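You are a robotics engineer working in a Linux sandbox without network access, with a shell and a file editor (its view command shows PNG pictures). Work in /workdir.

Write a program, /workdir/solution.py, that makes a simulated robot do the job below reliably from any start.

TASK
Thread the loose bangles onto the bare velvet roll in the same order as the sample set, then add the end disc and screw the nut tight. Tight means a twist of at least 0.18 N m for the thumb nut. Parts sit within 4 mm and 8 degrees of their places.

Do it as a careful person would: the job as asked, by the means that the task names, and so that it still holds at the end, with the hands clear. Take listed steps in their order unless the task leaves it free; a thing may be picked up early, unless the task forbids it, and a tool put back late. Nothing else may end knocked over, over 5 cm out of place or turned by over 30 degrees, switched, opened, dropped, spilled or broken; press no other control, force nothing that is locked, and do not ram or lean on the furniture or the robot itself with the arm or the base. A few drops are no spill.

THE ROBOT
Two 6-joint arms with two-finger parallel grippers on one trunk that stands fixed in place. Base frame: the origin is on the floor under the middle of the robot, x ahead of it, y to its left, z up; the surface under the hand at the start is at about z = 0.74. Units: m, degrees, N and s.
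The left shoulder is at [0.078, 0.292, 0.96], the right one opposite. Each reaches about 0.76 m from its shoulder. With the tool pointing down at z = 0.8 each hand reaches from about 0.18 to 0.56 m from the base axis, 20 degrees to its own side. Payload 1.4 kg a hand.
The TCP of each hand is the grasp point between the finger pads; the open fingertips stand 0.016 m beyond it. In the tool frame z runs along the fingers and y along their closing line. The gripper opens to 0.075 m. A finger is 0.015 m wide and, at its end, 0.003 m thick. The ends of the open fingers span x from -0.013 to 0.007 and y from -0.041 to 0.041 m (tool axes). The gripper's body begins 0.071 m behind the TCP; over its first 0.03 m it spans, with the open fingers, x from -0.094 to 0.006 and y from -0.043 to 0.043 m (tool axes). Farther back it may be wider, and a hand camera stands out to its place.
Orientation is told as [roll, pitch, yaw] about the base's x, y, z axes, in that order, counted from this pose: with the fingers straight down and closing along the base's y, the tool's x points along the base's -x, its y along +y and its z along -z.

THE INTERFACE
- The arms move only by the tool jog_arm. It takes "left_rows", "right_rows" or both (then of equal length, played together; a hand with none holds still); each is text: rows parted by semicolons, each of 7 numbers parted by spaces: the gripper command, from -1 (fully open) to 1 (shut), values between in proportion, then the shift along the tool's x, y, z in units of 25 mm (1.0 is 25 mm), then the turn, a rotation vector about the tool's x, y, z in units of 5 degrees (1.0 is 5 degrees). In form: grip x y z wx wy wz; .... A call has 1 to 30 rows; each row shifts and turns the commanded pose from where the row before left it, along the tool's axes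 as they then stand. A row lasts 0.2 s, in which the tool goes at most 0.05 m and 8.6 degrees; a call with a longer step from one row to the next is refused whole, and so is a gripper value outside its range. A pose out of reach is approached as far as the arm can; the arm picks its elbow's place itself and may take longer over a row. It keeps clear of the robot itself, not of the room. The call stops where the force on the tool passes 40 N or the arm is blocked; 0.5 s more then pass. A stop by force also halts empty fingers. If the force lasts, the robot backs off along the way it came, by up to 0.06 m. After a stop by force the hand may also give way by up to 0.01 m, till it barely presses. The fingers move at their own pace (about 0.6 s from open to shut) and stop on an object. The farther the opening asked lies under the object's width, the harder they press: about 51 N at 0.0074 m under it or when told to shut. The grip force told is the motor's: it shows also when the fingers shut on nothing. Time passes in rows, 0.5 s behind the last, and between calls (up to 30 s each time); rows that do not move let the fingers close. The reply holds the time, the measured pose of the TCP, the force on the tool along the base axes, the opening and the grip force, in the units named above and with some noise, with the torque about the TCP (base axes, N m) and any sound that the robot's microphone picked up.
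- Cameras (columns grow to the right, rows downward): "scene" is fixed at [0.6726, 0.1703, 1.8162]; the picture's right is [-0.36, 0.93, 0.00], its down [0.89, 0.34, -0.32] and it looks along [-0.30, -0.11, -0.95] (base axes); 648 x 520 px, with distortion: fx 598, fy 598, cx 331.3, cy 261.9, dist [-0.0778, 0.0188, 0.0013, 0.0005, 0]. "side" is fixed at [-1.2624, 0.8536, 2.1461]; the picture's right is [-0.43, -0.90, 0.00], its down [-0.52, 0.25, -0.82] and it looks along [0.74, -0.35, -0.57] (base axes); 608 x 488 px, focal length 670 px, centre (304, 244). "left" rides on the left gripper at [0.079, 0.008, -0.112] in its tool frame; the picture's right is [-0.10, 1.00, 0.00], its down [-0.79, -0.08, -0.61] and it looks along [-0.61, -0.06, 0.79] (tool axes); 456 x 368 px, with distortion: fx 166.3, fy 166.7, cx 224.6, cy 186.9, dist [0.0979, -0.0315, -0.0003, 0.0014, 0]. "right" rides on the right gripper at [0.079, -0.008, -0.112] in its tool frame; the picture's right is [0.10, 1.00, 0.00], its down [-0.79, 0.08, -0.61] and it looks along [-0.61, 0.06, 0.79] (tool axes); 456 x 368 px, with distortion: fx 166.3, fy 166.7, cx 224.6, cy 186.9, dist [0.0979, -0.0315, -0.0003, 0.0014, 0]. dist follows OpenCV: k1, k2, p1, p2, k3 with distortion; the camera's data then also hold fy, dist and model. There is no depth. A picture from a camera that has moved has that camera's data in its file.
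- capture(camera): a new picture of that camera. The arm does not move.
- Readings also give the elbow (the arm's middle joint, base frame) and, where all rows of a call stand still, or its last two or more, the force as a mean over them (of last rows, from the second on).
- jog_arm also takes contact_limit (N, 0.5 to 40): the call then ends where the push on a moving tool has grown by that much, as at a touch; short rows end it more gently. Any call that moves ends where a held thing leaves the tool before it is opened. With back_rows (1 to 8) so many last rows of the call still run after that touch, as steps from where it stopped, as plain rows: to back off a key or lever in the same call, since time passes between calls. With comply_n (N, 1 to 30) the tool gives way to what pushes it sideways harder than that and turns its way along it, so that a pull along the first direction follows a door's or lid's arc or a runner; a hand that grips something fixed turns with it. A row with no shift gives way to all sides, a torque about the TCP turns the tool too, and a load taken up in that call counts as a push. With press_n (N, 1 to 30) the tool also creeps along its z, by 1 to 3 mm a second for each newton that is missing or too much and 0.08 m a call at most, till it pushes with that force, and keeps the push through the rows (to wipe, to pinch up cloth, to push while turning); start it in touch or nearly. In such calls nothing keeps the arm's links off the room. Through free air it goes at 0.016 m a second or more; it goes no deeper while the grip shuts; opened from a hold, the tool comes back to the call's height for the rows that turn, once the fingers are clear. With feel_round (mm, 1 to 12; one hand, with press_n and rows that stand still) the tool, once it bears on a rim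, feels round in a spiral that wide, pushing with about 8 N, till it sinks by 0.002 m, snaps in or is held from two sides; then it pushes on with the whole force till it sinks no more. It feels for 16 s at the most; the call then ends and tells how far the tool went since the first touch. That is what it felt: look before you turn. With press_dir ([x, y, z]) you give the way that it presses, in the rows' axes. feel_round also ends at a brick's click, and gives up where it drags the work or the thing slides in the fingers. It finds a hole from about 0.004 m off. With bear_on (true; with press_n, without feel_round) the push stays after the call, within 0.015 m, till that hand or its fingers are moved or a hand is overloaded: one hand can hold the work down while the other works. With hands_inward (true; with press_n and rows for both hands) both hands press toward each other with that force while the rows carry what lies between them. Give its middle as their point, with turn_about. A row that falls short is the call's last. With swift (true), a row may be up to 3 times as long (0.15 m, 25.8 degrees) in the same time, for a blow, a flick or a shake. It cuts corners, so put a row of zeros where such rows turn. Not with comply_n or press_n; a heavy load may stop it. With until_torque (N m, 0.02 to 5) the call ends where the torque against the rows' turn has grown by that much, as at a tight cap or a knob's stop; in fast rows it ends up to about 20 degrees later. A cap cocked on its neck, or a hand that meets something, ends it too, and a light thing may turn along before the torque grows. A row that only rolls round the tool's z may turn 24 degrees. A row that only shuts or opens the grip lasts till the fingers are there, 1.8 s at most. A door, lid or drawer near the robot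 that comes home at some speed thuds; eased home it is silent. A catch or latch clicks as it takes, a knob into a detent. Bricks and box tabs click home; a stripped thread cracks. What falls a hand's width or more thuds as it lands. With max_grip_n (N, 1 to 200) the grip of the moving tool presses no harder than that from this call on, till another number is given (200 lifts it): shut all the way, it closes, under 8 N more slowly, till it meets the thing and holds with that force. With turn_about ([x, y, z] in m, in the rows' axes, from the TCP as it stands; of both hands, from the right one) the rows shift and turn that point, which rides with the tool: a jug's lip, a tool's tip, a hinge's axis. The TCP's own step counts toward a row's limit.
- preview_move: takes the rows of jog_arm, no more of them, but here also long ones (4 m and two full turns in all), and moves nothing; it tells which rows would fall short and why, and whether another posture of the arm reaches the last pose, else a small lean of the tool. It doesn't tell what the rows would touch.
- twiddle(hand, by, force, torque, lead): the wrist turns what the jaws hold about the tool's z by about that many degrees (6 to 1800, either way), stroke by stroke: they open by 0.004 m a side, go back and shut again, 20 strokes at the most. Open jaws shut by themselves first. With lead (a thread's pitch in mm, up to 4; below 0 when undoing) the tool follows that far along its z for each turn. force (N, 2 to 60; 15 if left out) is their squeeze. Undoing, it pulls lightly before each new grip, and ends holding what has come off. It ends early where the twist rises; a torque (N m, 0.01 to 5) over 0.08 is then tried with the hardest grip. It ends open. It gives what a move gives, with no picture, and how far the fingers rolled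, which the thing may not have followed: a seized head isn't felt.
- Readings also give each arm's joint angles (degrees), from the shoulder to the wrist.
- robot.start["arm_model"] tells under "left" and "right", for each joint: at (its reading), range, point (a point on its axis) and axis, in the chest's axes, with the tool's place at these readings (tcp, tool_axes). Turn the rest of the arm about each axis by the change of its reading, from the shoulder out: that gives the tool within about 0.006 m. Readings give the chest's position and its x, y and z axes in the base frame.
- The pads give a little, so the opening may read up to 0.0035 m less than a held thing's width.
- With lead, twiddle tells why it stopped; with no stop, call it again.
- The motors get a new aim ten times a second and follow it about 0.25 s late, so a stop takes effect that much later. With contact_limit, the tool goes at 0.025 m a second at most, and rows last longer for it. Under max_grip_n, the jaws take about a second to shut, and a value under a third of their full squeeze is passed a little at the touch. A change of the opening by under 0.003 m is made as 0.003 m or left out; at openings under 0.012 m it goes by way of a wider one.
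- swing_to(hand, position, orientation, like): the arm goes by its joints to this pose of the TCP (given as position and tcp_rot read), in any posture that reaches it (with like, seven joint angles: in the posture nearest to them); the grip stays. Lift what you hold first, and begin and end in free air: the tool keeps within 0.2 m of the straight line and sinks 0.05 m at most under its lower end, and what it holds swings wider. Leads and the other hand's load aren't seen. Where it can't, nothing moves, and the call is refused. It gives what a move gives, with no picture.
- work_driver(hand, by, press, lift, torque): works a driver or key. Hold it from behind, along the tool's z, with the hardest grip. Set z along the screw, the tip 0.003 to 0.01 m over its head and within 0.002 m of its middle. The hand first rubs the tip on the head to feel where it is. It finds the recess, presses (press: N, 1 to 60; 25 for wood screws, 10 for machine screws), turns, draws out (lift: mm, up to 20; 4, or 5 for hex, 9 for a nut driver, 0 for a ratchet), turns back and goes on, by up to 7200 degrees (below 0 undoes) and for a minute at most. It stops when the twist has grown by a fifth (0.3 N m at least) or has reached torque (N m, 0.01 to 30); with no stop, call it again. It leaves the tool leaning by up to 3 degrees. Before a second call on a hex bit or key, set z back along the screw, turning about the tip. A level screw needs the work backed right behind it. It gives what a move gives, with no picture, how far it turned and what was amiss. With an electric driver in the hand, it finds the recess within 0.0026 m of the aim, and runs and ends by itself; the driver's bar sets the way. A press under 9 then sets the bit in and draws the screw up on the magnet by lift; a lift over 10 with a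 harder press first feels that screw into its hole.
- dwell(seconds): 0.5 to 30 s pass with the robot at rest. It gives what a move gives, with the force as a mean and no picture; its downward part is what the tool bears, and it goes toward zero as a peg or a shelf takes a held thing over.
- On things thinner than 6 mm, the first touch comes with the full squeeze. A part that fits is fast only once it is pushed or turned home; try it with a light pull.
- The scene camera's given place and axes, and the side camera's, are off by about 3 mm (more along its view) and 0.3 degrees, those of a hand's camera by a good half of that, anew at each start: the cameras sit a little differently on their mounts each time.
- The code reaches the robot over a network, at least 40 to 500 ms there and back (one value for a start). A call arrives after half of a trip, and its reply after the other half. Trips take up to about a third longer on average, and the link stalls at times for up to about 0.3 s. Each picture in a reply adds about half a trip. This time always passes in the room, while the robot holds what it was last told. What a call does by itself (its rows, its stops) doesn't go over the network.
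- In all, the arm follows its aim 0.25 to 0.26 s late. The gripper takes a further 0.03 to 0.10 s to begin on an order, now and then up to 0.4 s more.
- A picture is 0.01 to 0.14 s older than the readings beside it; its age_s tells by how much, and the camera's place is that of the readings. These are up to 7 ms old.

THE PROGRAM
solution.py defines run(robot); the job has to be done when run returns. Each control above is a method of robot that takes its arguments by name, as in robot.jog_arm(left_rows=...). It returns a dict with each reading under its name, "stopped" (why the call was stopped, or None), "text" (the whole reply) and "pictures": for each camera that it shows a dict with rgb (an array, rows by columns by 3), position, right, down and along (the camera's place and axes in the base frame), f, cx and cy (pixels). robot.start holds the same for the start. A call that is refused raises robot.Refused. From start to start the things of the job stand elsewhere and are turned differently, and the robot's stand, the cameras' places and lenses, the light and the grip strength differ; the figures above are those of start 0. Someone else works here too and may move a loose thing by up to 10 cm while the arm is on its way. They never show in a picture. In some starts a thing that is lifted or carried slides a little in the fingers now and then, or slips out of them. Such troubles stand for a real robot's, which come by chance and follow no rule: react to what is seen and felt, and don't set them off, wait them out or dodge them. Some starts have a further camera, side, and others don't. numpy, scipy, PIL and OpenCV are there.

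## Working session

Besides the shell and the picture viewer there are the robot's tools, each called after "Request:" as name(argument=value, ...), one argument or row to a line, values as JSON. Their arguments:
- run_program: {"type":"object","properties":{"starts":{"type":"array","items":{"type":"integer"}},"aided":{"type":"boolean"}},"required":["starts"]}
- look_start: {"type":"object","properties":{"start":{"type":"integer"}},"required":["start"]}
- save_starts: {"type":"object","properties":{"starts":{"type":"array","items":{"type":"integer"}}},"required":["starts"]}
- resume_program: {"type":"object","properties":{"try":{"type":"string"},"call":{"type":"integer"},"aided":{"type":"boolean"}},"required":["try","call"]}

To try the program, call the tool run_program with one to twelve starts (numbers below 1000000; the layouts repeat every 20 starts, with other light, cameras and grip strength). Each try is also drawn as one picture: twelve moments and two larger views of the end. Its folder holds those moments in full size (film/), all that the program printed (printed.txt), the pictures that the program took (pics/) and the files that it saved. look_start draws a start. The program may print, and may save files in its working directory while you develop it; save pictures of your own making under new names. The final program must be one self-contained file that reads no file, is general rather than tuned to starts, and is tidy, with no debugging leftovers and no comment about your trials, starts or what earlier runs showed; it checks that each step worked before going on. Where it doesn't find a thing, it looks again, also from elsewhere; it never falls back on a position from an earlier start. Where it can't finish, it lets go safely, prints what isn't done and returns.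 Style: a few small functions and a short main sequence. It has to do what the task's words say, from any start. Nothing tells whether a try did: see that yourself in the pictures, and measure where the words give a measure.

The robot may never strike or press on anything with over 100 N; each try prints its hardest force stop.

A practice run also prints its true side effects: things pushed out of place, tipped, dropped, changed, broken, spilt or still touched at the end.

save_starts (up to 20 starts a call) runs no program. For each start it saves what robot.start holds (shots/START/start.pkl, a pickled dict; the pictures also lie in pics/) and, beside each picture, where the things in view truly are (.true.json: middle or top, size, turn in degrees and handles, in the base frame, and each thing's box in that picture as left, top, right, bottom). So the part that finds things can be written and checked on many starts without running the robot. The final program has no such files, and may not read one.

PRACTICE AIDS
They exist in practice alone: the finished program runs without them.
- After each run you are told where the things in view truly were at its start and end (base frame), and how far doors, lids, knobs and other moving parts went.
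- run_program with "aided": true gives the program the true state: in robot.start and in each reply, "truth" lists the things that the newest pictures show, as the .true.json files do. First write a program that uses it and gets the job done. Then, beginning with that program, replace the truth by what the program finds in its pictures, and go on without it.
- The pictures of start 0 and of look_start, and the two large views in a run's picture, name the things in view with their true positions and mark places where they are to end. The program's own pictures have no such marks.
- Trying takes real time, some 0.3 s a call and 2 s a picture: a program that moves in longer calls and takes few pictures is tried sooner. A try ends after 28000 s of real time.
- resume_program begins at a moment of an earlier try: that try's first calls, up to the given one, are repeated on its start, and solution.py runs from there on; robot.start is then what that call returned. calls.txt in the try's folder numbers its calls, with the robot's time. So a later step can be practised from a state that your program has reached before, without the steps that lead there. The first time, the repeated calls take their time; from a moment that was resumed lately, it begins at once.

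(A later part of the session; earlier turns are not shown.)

```bash
cd /workdir && cat src/10_geometry.py src/40_world.py src/50_arm.py
```

```text
import contextlib
import copy
import functools
import itertools
from collections import Counter, namedtuple

import cv2
import numpy as np
from scipy import ndimage
from scipy.spatial.transform import Rotation

X, Y, UP = np.eye(3)


# ---------------------------------------------------------------- geometry

def unit(v):
    return v / (np.linalg.norm(v, axis=-1, keepdims=True) + 1e-12)


def turn(axis, degrees=1.0):
    """Rotation matrices about an axis; any number of angles or axes at once."""
    vector = np.asarray(axis) * np.radians(degrees)[..., None]
    return Rotation.from_rotvec(vector.reshape(-1, 3)).as_matrix().reshape(*vector.shape, 3)


def apply(R, v):
    return (R @ np.asarray(v)[..., None])[..., 0]


def tool_axes(yaw, lean, roll=0.0):
    """Tool orientation: fingers down, leaning forward by `lean`, facing `yaw`."""
    return turn(UP, yaw) @ turn(-Y, lean) @ turn(X, roll) @ np.diag([-1.0, 1.0, -1.0])


def heading(v):
    return np.degrees(np.arctan2(v[..., 1], v[..., 0]))


def apart(a, b):
    """Level distance between places."""
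    return np.linalg.norm((a - b)[..., :2], axis=-1)


def angle(a, b):
    return np.degrees(np.arccos(np.clip(a @ b, -1, 1)))


class Chain:
    """Closed-form kinematics of one arm, with its lengths and limits taken from the arm model."""

    def __init__(self, model, chest):
        real = np.any(model["axis"], axis=1)
        point, axis = np.array(model["point"])[real] + chest, unit(np.array(model["axis"])[real])
        tcp, R = np.array(model["tcp"]) + chest, Rotation.from_matrix(np.transpose(model["tool_axes"])).as_matrix()
        wrist = point[5] + axis[5] * ((point[4] - point[5]) @ axis[5])
        self.wrist = R.T @ (wrist - tcp)
        self.shoulder = np.array([*point[0, :2], point[1, 2]])
        self.out, self.upper, self.fore, self.neck = np.linalg.norm(
            [point[1] - self.shoulder, point[2] - point[1], point[3] - point[2], wrist - point[3]], axis=1)
        sense = np.sign([axis[0, 2], 1, 1, 1, axis[4] @ np.cross(axis[1], UP), axis[5] @ R[:, 2]])
        room = (np.array(model["range"])[real].T - np.array(model["at"])[real]) * sense
        self.low, self.high = np.sort(room, axis=0) + self.angles(tcp, R)
        self.low[2] = max(self.low[2], 15.0)  # keep the elbow from stretching fully

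    def joints(self, q):
        """Where the elbow, the forearm's end and the wrist are."""
        swing, lift, bend, nod = np.moveaxis(q[..., :4], -1, 0)
        elbow = self.out * X + self.upper * apply(turn(Y, lift), X)
        end = elbow + self.fore * apply(turn(Y, lift + bend), X)
        wrist = end - self.neck * apply(turn(Y, lift + bend + nod), UP)
        return self.shoulder + apply(turn(UP, swing), np.array([elbow, end, wrist]))

    def pose(self, q):
        R = tool_axes(q[..., 0], -q[..., 1:4].sum(-1), q[..., 4]) @ turn(UP, q[..., 5])
        return self.joints(q)[2] - apply(R, self.wrist), R

    def angles(self, p, R):
        """Joint angles for a pose of the tool; NaN where it is out of reach."""
        wrist = p + apply(R, self.wrist) - self.shoulder
        swing = heading(wrist)
        R = turn(UP, -swing) @ R
        side, lean = np.arcsin(R[..., 1, 2]), np.arctan2(R[..., 0, 2], -R[..., 2, 2])
        across = np.cos(lean)[..., None] * R[..., 0, :] + np.sin(lean)[..., None] * R[..., 2, :]
        r = np.hypot(wrist[..., 0], wrist[..., 1]) - self.out - self.neck * np.sin(lean)
        z = wrist[..., 2] + self.neck * np.cos(lean)
        with np.errstate(invalid="ignore"):
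            bend = np.arccos((r * r + z * z - self.upper ** 2 - self.fore ** 2) / (2 * self.upper * self.fore))
        lift = -np.arctan2(z, r) - np.arctan2(self.fore * np.sin(bend), self.upper + self.fore * np.cos(bend))
        roll = np.arctan2(across[..., 1], -across[..., 0])
        return np.degrees(np.stack([np.radians(swing), lift, bend, -lift - bend - lean, side, roll], -1))

    def margin(self, q):
        """Degrees left to the nearest joint limit."""
        return np.nan_to_num(np.minimum(q - self.low, self.high - q).min(-1), nan=-99.0)


# ---------------------------------------------------------------- map and self-calibration

# How far an arm's readings may be off: six joint offsets, two sags, the mount, the camera's place and turn.
DOUBT = np.array([0.5, 1, 1, 3.5, 2, 3.5, 0.5, 0.4] + [0.01] * 3 + [0.002] * 3 + [0.2] * 3)
PLAY = np.array([0.06, 0.06, 0.06, 0.1, 0.1, 0.1])  # degrees of backlash


class Thing:
    """A part or a stand on the map; its place is kept in the world's filter."""

    def __init__(self, world, sight):
        self.world, self.slot = world, len(world.state) + np.arange(3)
        self.votes, self.checked = Counter({sight.kind: 0}), False
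        self.blocked = []  # closing lines with which it could not be seen or taken
        world.state, world.cover = np.append(world.state, sight.centre), np.pad(world.cover, (0, 3))
        self.put(sight.centre)

    @property
    def kind(self):
        return self.votes.most_common(1)[0][0]

    @property
    def place(self):
        return self.world.state[self.slot]

    @property
    def axis(self):
        return unit(self.tilts) if angle(unit(self.tilts), UP) > 5 else UP

    def put(self, place):
        """Forget where it was: it lies about here, on the board or the table, or hangs on the roll."""
        loose = self.kind in HEIGHT
        cover = self.world.cover
        cover[self.slot] = cover[:, self.slot] = 0
        cover[self.slot, self.slot] = np.square([0.05, 0.05, 0.007 if loose else 0.0005])
        low = BOARD + (HEIGHT[self.kind] / 2 - 0.002 if loose else 0)
        self.world.state[self.slot] = [*place[:2], place[2] if loose and place[2] > BOARD + 0.1 else low]
        self.tilts = 1e-6 * UP  # weighted sum of the axes seen

    def loosen(self, by):
        """Let the next pictures count for more than the earlier ones."""
        self.world.cover[self.slot, self.slot] += by ** 2
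        self.tilts = unit(self.tilts) * 0.1


class World:
    """One Kalman filter for both arms' errors and the places of all things seen."""

    def __init__(self):
        self.state, self.cover = np.zeros(2 * len(DOUBT)), np.diag(np.tile(DOUBT, 2) ** 2)
        self.things, self.stands, self.vacated = [], {}, []
        self.stack, self.parts = (), ()  # the parts on the roll, and all that belong there
        self.caught = None  # a part that hangs aslant on the roll
        self.shifts = itertools.cycle([0, 1, -1])  # each tour of the table looks from other places

    def screens(self):
        return [(stand(*(self.stack if kind == "roll" else FULL)), thing.place, UP) for kind, thing in self.stands.items()]

    def match(self, sights, reach):
        """Pair sights with the things on the map; what is not on it yet is added."""
        pairs = {}
        for sight in sights:
            def distance(thing):
                return apart(thing.place, sight.centre) * (1 if thing.kind == sight.kind else reach / 0.035)

            thing = min(self.things, key=distance, default=None)
            if thing is None or distance(thing) > reach:
                thing = Thing(self, sight)
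                self.things.append(thing)
            pairs.setdefault(thing, sight)
        return pairs

    def take_in(self, view, pairs):
        """Learn from what one picture shows; the nearer a thing, the more its kind and tilt count."""
        points = []
        for thing, sight in pairs.items():
            weight = (sight.quality * 0.3 / np.linalg.norm(sight.centre - view.eye)) ** 3
            thing.votes[sight.kind] += weight
            for height in [0.0, ROLL_TOP] if sight.kind == "roll" else [0.0]:
                points.append((thing, height, view.axes.T @ (sight.centre + height * sight.axis - view.eye)))
            if sight.kind == thing.kind:
                thing.tilts = thing.tilts + weight * sight.axis
        if points:
            self.update(view.arm, view.q, points)

    def update(self, arm, q, sights):
        """Take in points seen from joint angles `q`: (thing, height above its place, point in the camera's frame)."""
        state = self.state
        self.cover[arm.slot[:6], arm.slot[:6]] += 0.02 ** 2  # the offsets change a little with the posture
        for _ in range(3):
            trials = state[arm.slot] + np.vstack([0 * DOUBT, np.diag(DOUBT * 1e-3)])
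            eyes, axes = arm.camera(q, trials)
            H, miss = np.zeros((len(sights), 3, len(state))), np.zeros((len(sights), 3))
            noise = np.zeros((len(sights), 3, len(sights), 3))
            for i, (thing, height, point) in enumerate(sights):
                expected = apply(axes.transpose(0, 2, 1), state[thing.slot] + height * UP - eyes)
                H[i][:, arm.slot] = (expected[1:] - expected[0]).T / (DOUBT * 1e-3)
                H[i][:, thing.slot], miss[i] = axes[0].T, point - expected[0]
                far, depth = np.linalg.norm(point), dict(nut=0.04, pearl=0.025, ruby=0.02, sample=0.03).get(thing.kind, 0.01)
                own = (0.0003 ** 2 + (0.002 * far) ** 2) * np.eye(3) + depth ** 2 * (1 + (far / 0.25) ** 2) * np.outer(point, point)
                noise[i, :, i] = own * max(1, miss[i] @ np.linalg.solve(own, miss[i]) / 9 if state is not self.state else 1)
            H, noise = H.reshape(-1, len(state)), noise.reshape(miss.size, -1)
            play = H[:, arm.slot[:6]] * PLAY
            gain = np.linalg.solve(H @ self.cover @ H.T + noise + play @ play.T, H @ self.cover).T
            state = self.state + gain @ (miss.ravel() + H @ (state - self.state))
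        self.state, self.cover = state, self.cover - gain @ H @ self.cover
        self.cover = (self.cover + self.cover.T) / 2


# ---------------------------------------------------------------- arms

OPEN = 0.075
TRAVEL = 1.0  # height at which the hands pass over everything
LAG = np.array([0.001, -0.0015, -0.006])  # the aim's usual lead over a settled hand: outward, sideways and up
RUN_UP = np.array([1.5, -2.5, -2.5, 3.0, 0, 0]) * np.array([1, 1, 0.6, 0.3, 0.1, 0, 0])[:, None] ** [1.5, 1, 1, 1, 1, 1]  # degrees, by rows


Held = namedtuple("Held", "kind centre lean")  # a part's middle in the tool's frame, and the lean at which it is level


class Setback(Exception):
    """A step did not work, and may be tried again."""


class Arm:
    """One arm. Joint angles are as the motors read them; places and axes are true ones."""

    def __init__(self, robot, side, world):
        self.robot, self.side, self.world = robot, side, world
        self.out = 1 if side == "left" else -1
        self.slot = np.arange(len(DOUBT)) + len(DOUBT) * (side == "right")
        self.chain = Chain(robot.start["arm_model"][side], np.array(robot.start["chest position"]))
        self.read(robot.start)
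        (p, R), (eye, axes) = self.chain.pose(self.q), camera_pose(robot.start["pictures"][side])
        self.mount = R.T @ (eye - p), R.T @ axes
        self.aim, self.gap = self.q, OPEN
        self.lag, self.settled = LAG, 0
        self.held, self.aside = None, 0.0  # `aside`: where along the closing line the camera sees the middle of the grip
        self.other, self.parked = None, False

    def read(self, reply):
        self.reply = {key[len(self.side) + 1:]: value for key, value in reply.items() if key.startswith(self.side)}
        roll, pitch, yaw = self.reply["tcp_rot"]
        self.q = self.chain.angles(np.array(self.reply["position"]), tool_axes(yaw, -pitch, roll))

    def offsets(self, q, errors):
        reach = (apart(self.chain.pose(q)[0], self.chain.shoulder) - 0.35) / 0.15
        return errors[..., :6] + errors[..., 6:8] @ np.eye(6)[1:3] * reach[..., None]

    def true(self, q, errors=None):
        errors = self.world.state[self.slot] if errors is None else errors
        p, R = self.chain.pose(q + self.offsets(q, errors))
        return p + errors[..., 8:11], R

    def camera(self, q, errors=None):
        errors = self.world.state[self.slot] if errors is None else errors
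        p, R = self.true(q, errors)
        return p + apply(R, self.mount[0] + errors[..., 11:14]), R @ self.mount[1] @ turn(errors[..., 14:17])

    def angles(self, p, R):
        errors = self.world.state[self.slot]
        q = self.chain.angles(p - errors[8:11], R)
        return q - self.offsets(np.nan_to_num(q) - errors[:6], errors)

    def picture(self):
        return dict(self.robot.capture(camera=self.side)["pictures"][self.side], gap=self.reply["finger_gap"])

    def look(self):
        return View(self.picture(), self)

    def send(self, aims, **options):
        """Run through joint aims, in rows short enough for jog_arm; returns why it stopped, if it did."""
        aims = np.vstack([self.aim, np.clip(aims, self.chain.low + 0.2, self.chain.high - 0.2)])
        if np.isnan(aims).any():
            raise Setback("a pose is out of reach")
        counts = (abs(np.diff(aims, axis=0)) @ [1.5, 1.3, 1.2, 1, 1, 1] / 8.2).astype(int) + 1
        aims = np.vstack([self.aim] + [np.linspace(a, b, n + 1)[1:] for a, b, n in zip(aims, aims[1:], counts)])
        p, R = self.chain.pose(aims[:31])
        back = R[:-1].transpose(0, 2, 1)
        rows = np.column_stack([np.full(len(back), 1 - 2 * self.gap / OPEN), apply(back, np.diff(p, axis=0)) / 0.025,
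                                Rotation.from_matrix(back @ R[1:]).as_rotvec(degrees=True) / 5])
        text = ";".join(" ".join(f"{value:.5f}" for value in row) for row in rows)
        reply = self.robot.jog_arm(**{self.side + "_rows": text}, **options)
        self.read(reply)
        stopped, done = reply["stopped"], len(rows)
        if not stopped and "out of reach" in reply["text"]:  # the robot has cut its aim short
            stopped = "it would meet the robot or leave its reach"
            self.renew(self.q)
        self.aim = self.q if stopped else aims[done]
        if stopped and "left the tool" in stopped:  # a light grip is also told as lost; the next picture settles it
            stopped, done = None, np.linalg.norm(aims[:done] - self.q, axis=1).argmin()
        return stopped or (self.send(aims[done + 1:], **options) if done + 1 < len(aims) else None)

    def renew(self, aim):
        """Tell the robot the aim outright, in free air; rows are only steps, and a stop may have shifted them."""
        p, R = self.chain.pose(aim)
        angles = Rotation.from_matrix(R @ tool_axes(0, 0)).as_euler("xyz", degrees=True)
        with contextlib.suppress(self.robot.Refused):
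            self.read(self.robot.swing_to(hand=self.side, position=p.tolist(), orientation=angles.tolist(), like=self.reply["joint angles"]))

    def follow(self, aims):
        stopped = self.send(aims)
        if stopped:
            raise Setback(f"the {self.side} arm stopped: {stopped}")

    def settle(self, p, R, within=1.0, level=0.15):
        """Come down onto a pose with a run-up in each joint, so that friction leaves about the same lag as last time.

        It is done again till the hand is `within` so far of it; a miss in height counts by the share `level`.
        """
        facing = turn(UP, heading(p - self.chain.shoulder))
        for _ in range(6):
            self.follow(self.angles(p + facing @ self.lag, R) + RUN_UP)
            here, axes = self.true(self.q)
            miss = p + R @ GRIP - here - axes @ GRIP
            self.settled += 1
            self.lag = (self.lag + miss @ facing * max(0.3, 0.8 / self.settled ** 0.5)).clip(LAG - 0.009, LAG + 0.009)
            dbg('settle', self, miss)
            if np.linalg.norm(miss * [1, 1, level]) < within:
                break

    def sink(self, depth):
        """Go on straight down from a settled pose; returns how far the hand went."""
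        p, R = self.true(self.q)
        self.follow(self.aim - self.angles(p, R) + self.angles(p - np.linspace(0, depth, 7)[1:, None] * UP, R))
        return p[2] - self.true(self.q)[0][2]

    def slide(self, by):
        """Shift the hand along a straight line."""
        p, R = self.true(self.q)
        self.follow(self.angles(p + np.linspace(0, 1, 5)[1:, None] * by, R))

    def grip(self, *gaps):
        """The fingers overshoot a long step, so a gentle grip is made in several."""
        for self.gap in gaps:
            self.send([self.aim] * 2)

    def column(self, p, R):
        """Joint angles from a pose straight up to the height of travel, leaning outward as far as the reach needs."""
        rise = np.maximum(TRAVEL - p[..., 2], 0)[..., None, None] * np.linspace(0, 1, 7)[:, None]
        tips = turn(np.cross(unit((p - self.chain.shoulder) * [1, 1, 0]), UP)[..., None, :], np.arange(0, 60, 2.5))
        q = self.angles(p[..., None, None, :] + rise[..., None] * UP, (tips @ R[..., None, :, :])[..., None, :, :, :])
        least = np.minimum(self.chain.margin(q), 2.5).argmax(-1)
        return np.take_along_axis(q, least[..., None, None], axis=-2)[..., 0, :]

    def visit(self, p, R, alone=True):
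        """Up, across and down to a pose; as a rule once the other arm is out of the way."""
        if alone and not self.other.parked:
            self.other.park()
        self.parked, self.settled, self.lag = False, 0, self.lag.clip(LAG - 0.004, LAG + 0.004)
        here, axes = self.true(self.q)
        if np.linalg.norm(p - here) < 0.02 and Rotation.from_matrix(axes.T @ R).magnitude() < 0.3:
            return self.follow([self.angles(p, R)])
        down = self.column(p, R)[::-1]
        self.follow(np.vstack([self.column(here, axes)[6 * (here[2] > TRAVEL - 0.015):], down[0]]))
        self.renew(self.aim)
        if p[2] < TRAVEL:
            self.follow(down[1:])

    def park(self):
        rest = self.angles(np.array([0.23, 0.45 * self.out, 1.14]), tool_axes(30 * self.out, 45))
        self.follow(np.vstack([self.column(*self.true(self.q)), rest]))
        self.parked = True


# ---------------------------------------------------------------- planning

GRIP = np.array([0.001, 0, 0.012])  # the point of the tool that goes onto a part's axis
TIPS = np.array([[0.007, 0, 0.016], [-0.009, 0, 0.016]])  # the corners of the fingers' ends
FINGER = [(-0.009, 0.0395, 0.012, 0.004), (0.003, 0.0395, 0.012, 0.004), (-0.02, 0.044, -0.01, 0.009), (0, 0.044, -0.01, 0.008),
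          (-0.04, 0.046, -0.03, 0.01), (-0.005, 0.046, -0.035, 0.012), (-0.075, 0.05, -0.06, 0.016),
          (-0.04, 0.05, -0.06, 0.016), (-0.005, 0.05, -0.06, 0.016), (-0.07, 0.02, -0.098, 0.028), (-0.02, 0.02, -0.098, 0.028)]
HAND = np.array([(x, side * y, z, r) for x, y, z, r in FINGER for side in (1, -1)]
                + [(0.04, 0, -0.12, 0.025), (0.085, 0, -0.12, 0.022), (-0.044, 0, -0.166, 0.045)])  # balls that fill the hand
HOVER = 0.04
STEP = 12  # degrees of the nut's turn between two readings of the twist
YAWS, LEANS = np.arange(-100.0, 101, 10), np.append(np.arange(-20.0, 36, 4), np.arange(36, 80, 6))


def hand_balls(arm, q, errors=None):
    """Centres and radii of balls that fill the hand, the wrist and the forearm at joint angles `q`."""
    q = np.nan_to_num(q)
    p, R = arm.true(q, errors)
    wrist = p + apply(R, arm.chain.wrist)
    elbow, end, read = arm.chain.joints(q)
    links = [wrist + apply(R @ turn(UP, -q[..., 5]), -0.055 * X)] + [wrist - read + end + (elbow - end) * t for t in (0, 0.25, 0.5)]
    centres = [p[..., None, :] + HAND[:, :3] @ np.swapaxes(R, -1, -2), np.stack(links, -2)]
    return np.concatenate(centres, axis=-2), np.append(HAND[:, 3], [0.04, 0.036, 0.032, 0.032])


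def beside(points, place, radius, top):
    """Distance from an upright cylinder."""
    return np.maximum(apart(points, place) - radius, points[..., 2] - top)


def from_robot(arm, points):
    """Distance from the robot's platform and from the arm's own base."""
    return np.minimum(np.linalg.norm((abs(points) - PLATFORM).clip(0), axis=-1), beside(points, arm.chain.shoulder, 0.06, 1.02))


def from_stands(world, points, skip):
    """Distance from the roll, the sample set and its card."""
    gaps = [beside(points, thing.place, 0.056, BOARD + BASE_TOP) + 0.008 for thing in world.stands.values()]
    gaps += [beside(points, thing.place, 0.031, BOARD + 0.193) for thing in world.stands.values() if thing is not skip]
    gaps += [beside(points, world.stands["sample"].place + [-0.062, y, 0], 0.012, BOARD + 0.045) + 0.008 for y in (-0.025, 0, 0.025)]
    return np.min(gaps, axis=0)


def clearance(arm, q, skip=None):
    """Room round the hand at joint angles `q`: to what is fixed or tall, and to the loose parts.

    The robot keeps clear of itself by its readings, so the hand needs room where it is read to be, too.
    The room to both sides of the work is not known, and the arm stays out of it.
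    """
    (balls, radii), read = hand_balls(arm, q), hand_balls(arm, q, 0 * DOUBT)[0]
    fixed = [from_robot(arm, balls), from_robot(arm, read) - 0.007, from_stands(arm.world, balls, skip),
             balls[..., 2] - BOARD + (radii < 0.02), np.maximum(0.55, abs(balls[..., :1, 1] + balls[..., 1:2, 1]) / 2 + 0.14) - abs(balls[..., 1])]
    loose = [beside(balls, thing.place, SHAPES[thing.kind].corner[:, 0].max(), thing.place[2] + 0.015)
             for thing in arm.world.things if thing is not skip]
    return [(np.min(gaps + [balls[..., 0] * 0 + 1], axis=0) - radii).min(-1) for gaps in (fixed, loose)]


def merit(arm, p, R, skip=None, rise=HOVER):
    """How good these poses are, to be reached from straight above; far below zero where they will not do."""
    q = np.concatenate([arm.angles(p, R)[..., None, :], arm.column(p + rise * UP, R)], axis=-2)
    margin = np.minimum(arm.chain.margin(q[..., 0, :]), arm.chain.margin(arm.angles(p + rise * UP, R)))
    fixed, loose = (gaps.min(-1) for gaps in clearance(arm, q, skip))
    value = np.minimum(margin, 12) / 12 + np.minimum(fixed, 0.025) * 100 + np.minimum(loose, 0.008) * 200 - abs(q[..., 0, 5]) / 150
    return value - 100 * ((margin < 2.5) | (arm.chain.margin(q).min(-1) < 1) | (fixed < 0.002))


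def hidden(arm, p, R, centre, skip):
    """How much it counts against these poses that the platform or a stand hides a part from the hand's camera."""
    eye, rim = (p + apply(R, arm.mount[0]))[..., None, None, :], centre + 0.028 * circle(6)[:, None]
    rays = rim + (eye - rim) * np.linspace(0.15, 0.95, 20)[:, None]
    share = (np.minimum(from_robot(arm, rays) - 0.01, from_stands(arm.world, rays, skip)) < 0.001).any(-1).mean(-1)
    return np.interp(share, [0, 0.2, 0.7], [0, 1.5, 30])


def holding(kind, centre, axis, R):
    """Where the tool stands when it holds a part, with the fingertips just off the ground."""
    slope = abs(R[..., 2, 1]) * 0.01
    up = dict(ruby=0.004, nut=0.002).get(kind, -0.0005) + slope - HEIGHT[kind] / 2 - (axis @ R @ (TIPS - GRIP).T).min(-1)
    return centre - apply(R, GRIP) + up[..., None] * axis


def standing(point, R):
    """Where the tool stands when its fingertips are just down to a point's height, on both sides of it."""
    return point - apply(R, [0.003, 0, 0.016]) * [1, 1, 0] - (R[..., 2, :] @ TIPS.T).min(-1)[..., None] * UP


def grasps(arm, kind, centre, axis=UP, skip=None, rise=HOVER, blocked=()):
    """For each lean, the best orientation in which to hold a part at this place, and its merit.

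    The fingers close level; above all on a bangle that hangs on the roll, which would else be pressed against it.
    """
    R = frame(axis) @ tool_axes(heading(centre - arm.chain.shoulder) + YAWS, LEANS[:, None])
    p = holding(kind, centre, axis, R)
    value = merit(arm, p, R, skip, rise) - hidden(arm, p, R, centre, skip) - (20 if centre[2] > BOARD + 0.1 else 2) * abs(R[..., 2, 1])
    value -= sum(25 * (R[..., 1] @ line) ** 8 for line in blocked)
    return R[np.arange(len(R)), value.argmax(1)], value.max(1)


def plan_pick(arms, thing):
    """Merit, arm and orientation for taking a part; if at all possible such that this hand can put it on the roll."""
    kind, roll, options = thing.kind, thing.world.stands["roll"], []
    for arm in arms:
        R, here = grasps(arm, kind, thing.place, thing.axis, roll if thing.place[2] > BOARD + 0.1 else thing, blocked=thing.blocked)
        there = grasps(arm, kind, roll.place + poised(kind) * UP, UP, roll, HOVER + 0.015)[1]
        value = here + np.where((there > -50) & (abs(LEANS - 12) <= 20), there, -20) - abs(LEANS - 16) / 20 - (LEANS - 32).clip(0) / 4
        options.append((value.max(), arm, R[value.argmax()]))
    return max(options, key=lambda option: option[0])


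def plan_carry(arm, centre, lean, skip=None):
    """Merit and yaw for holding the part in the hand at this place."""
    yaws = heading(centre - arm.chain.shoulder) + YAWS
    R = tool_axes(yaws, lean)
    p = centre - apply(R, arm.held.centre)
    value = merit(arm, p, R, skip) - hidden(arm, p, R, centre, skip)
    return value.max(), yaws[value.argmax()]


def plan_watch(arm, p, R):
    """Merit and pose for the other hand, to see the top of the roll across this hand's line of sight.

    Its wide-angle camera sees finest what is near and well to the side of the picture.
    """
    other, roll = arm.other, arm.world.stands["roll"]
    top, swerves = roll.place + ROLL_TOP * UP, np.arange(-36, 37, 12)
    swerve, aside, far, lean = (grid.ravel() for grid in np.meshgrid(
        np.append(swerves, swerves + 180), [-50, -38, 0, 38, 50], np.arange(0.17, 0.34, 0.02), [12, 28]))
    ray, axes = apply(turn(UP, heading(R[:, 1]) + swerve), X), tool_axes(heading(R[:, 1]) + swerve + aside, lean)
    eye = apply(axes, other.mount[0])
    places = top + 0.06 * UP - far[:, None] * ray - eye * [1, 1, 0]
    keep = other.chain.margin(other.angles(places, axes)) > 2.5
    if not keep.any():
        return -100, p, R
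    places, axes, ray, sight = places[keep], axes[keep], ray[keep], (top - places - eye)[keep]
    q = other.angles(places, axes)
    mine, radii = hand_balls(arm, arm.angles(p + np.array([0, 0.025, 0.05])[:, None] * UP, R))
    theirs = hand_balls(other, q + (other.q - q) * np.array([0, 0.2, 0.45])[:, None, None])[0][..., None, None, :]
    gap = (np.linalg.norm(theirs - mine, axis=-1) - radii - radii[:, None, None]).min((0, -1, -2, -3))
    local = apply(np.swapaxes(axes @ other.mount[1], 1, 2), np.array([sight + way * 0.03 * R[:, 0] * [1, 1, 0] for way in (1, -1)]))
    ends = local[..., :2] / local[..., 2:]
    behind = top + sight[:, None] * np.linspace(0.2, 1.5, 10)[:, None]
    value = merit(other, places, axes, rise=0) + 4 * np.log2(np.linalg.norm(ends[0] - ends[1], axis=1) / np.linalg.norm(R[:2, 0]) / 0.2)
    value += 8 * abs(ray @ R[:, 1]) + 60 * np.minimum(gap, 0.05) - 100 * ((gap < 0.03) | (abs(ends[..., 0]).max(0) > 1.17))
    value -= 2 * (from_stands(arm.world, behind, roll) < 0.02).any(1) + hidden(other, places, axes, top - 0.1 * UP, roll) / 4
    return value.max(), places[value.argmax()], axes[value.argmax()]


def plan_nudge(arms, top, way):
    """Merit, arm and orientation for lowering the fingertips beside the roll's top, with the closing line about this way."""
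    options = []
    for arm in arms:
        R = tool_axes(heading(top - arm.chain.shoulder) + YAWS, LEANS[abs(LEANS - 20) <= 12][:, None]).reshape(-1, 3, 3)
        value = merit(arm, standing(top - 0.012 * UP, R), R, arm.world.stands["roll"]) + 10 * abs(R[..., 1] @ way) - 3 * R[:, 2, 2]
        options.append((value.max(), arm, R[value.argmax()]))
    return max(options, key=lambda option: option[0])


def plan_strokes(arms, nut):
    """Arm and orientations, in clockwise steps, of a wide stroke round the nut."""
    options = []
    for arm in arms:
        for lean in LEANS[abs(LEANS - 16) <= 16]:
            R = tool_axes(heading(nut - arm.chain.shoulder) + np.arange(96, -97, -STEP), lean)
            value = merit(arm, holding("nut", nut, UP, R), R, arm.world.stands["roll"], 0.01)
            options += [(count + value[first:first + count].min() - lean / 8, arm, R[first:first + count])
                        for count in range(4, 11) for first in range(len(R) - count + 1)]
    return max(options, key=lambda option: option[0])
```

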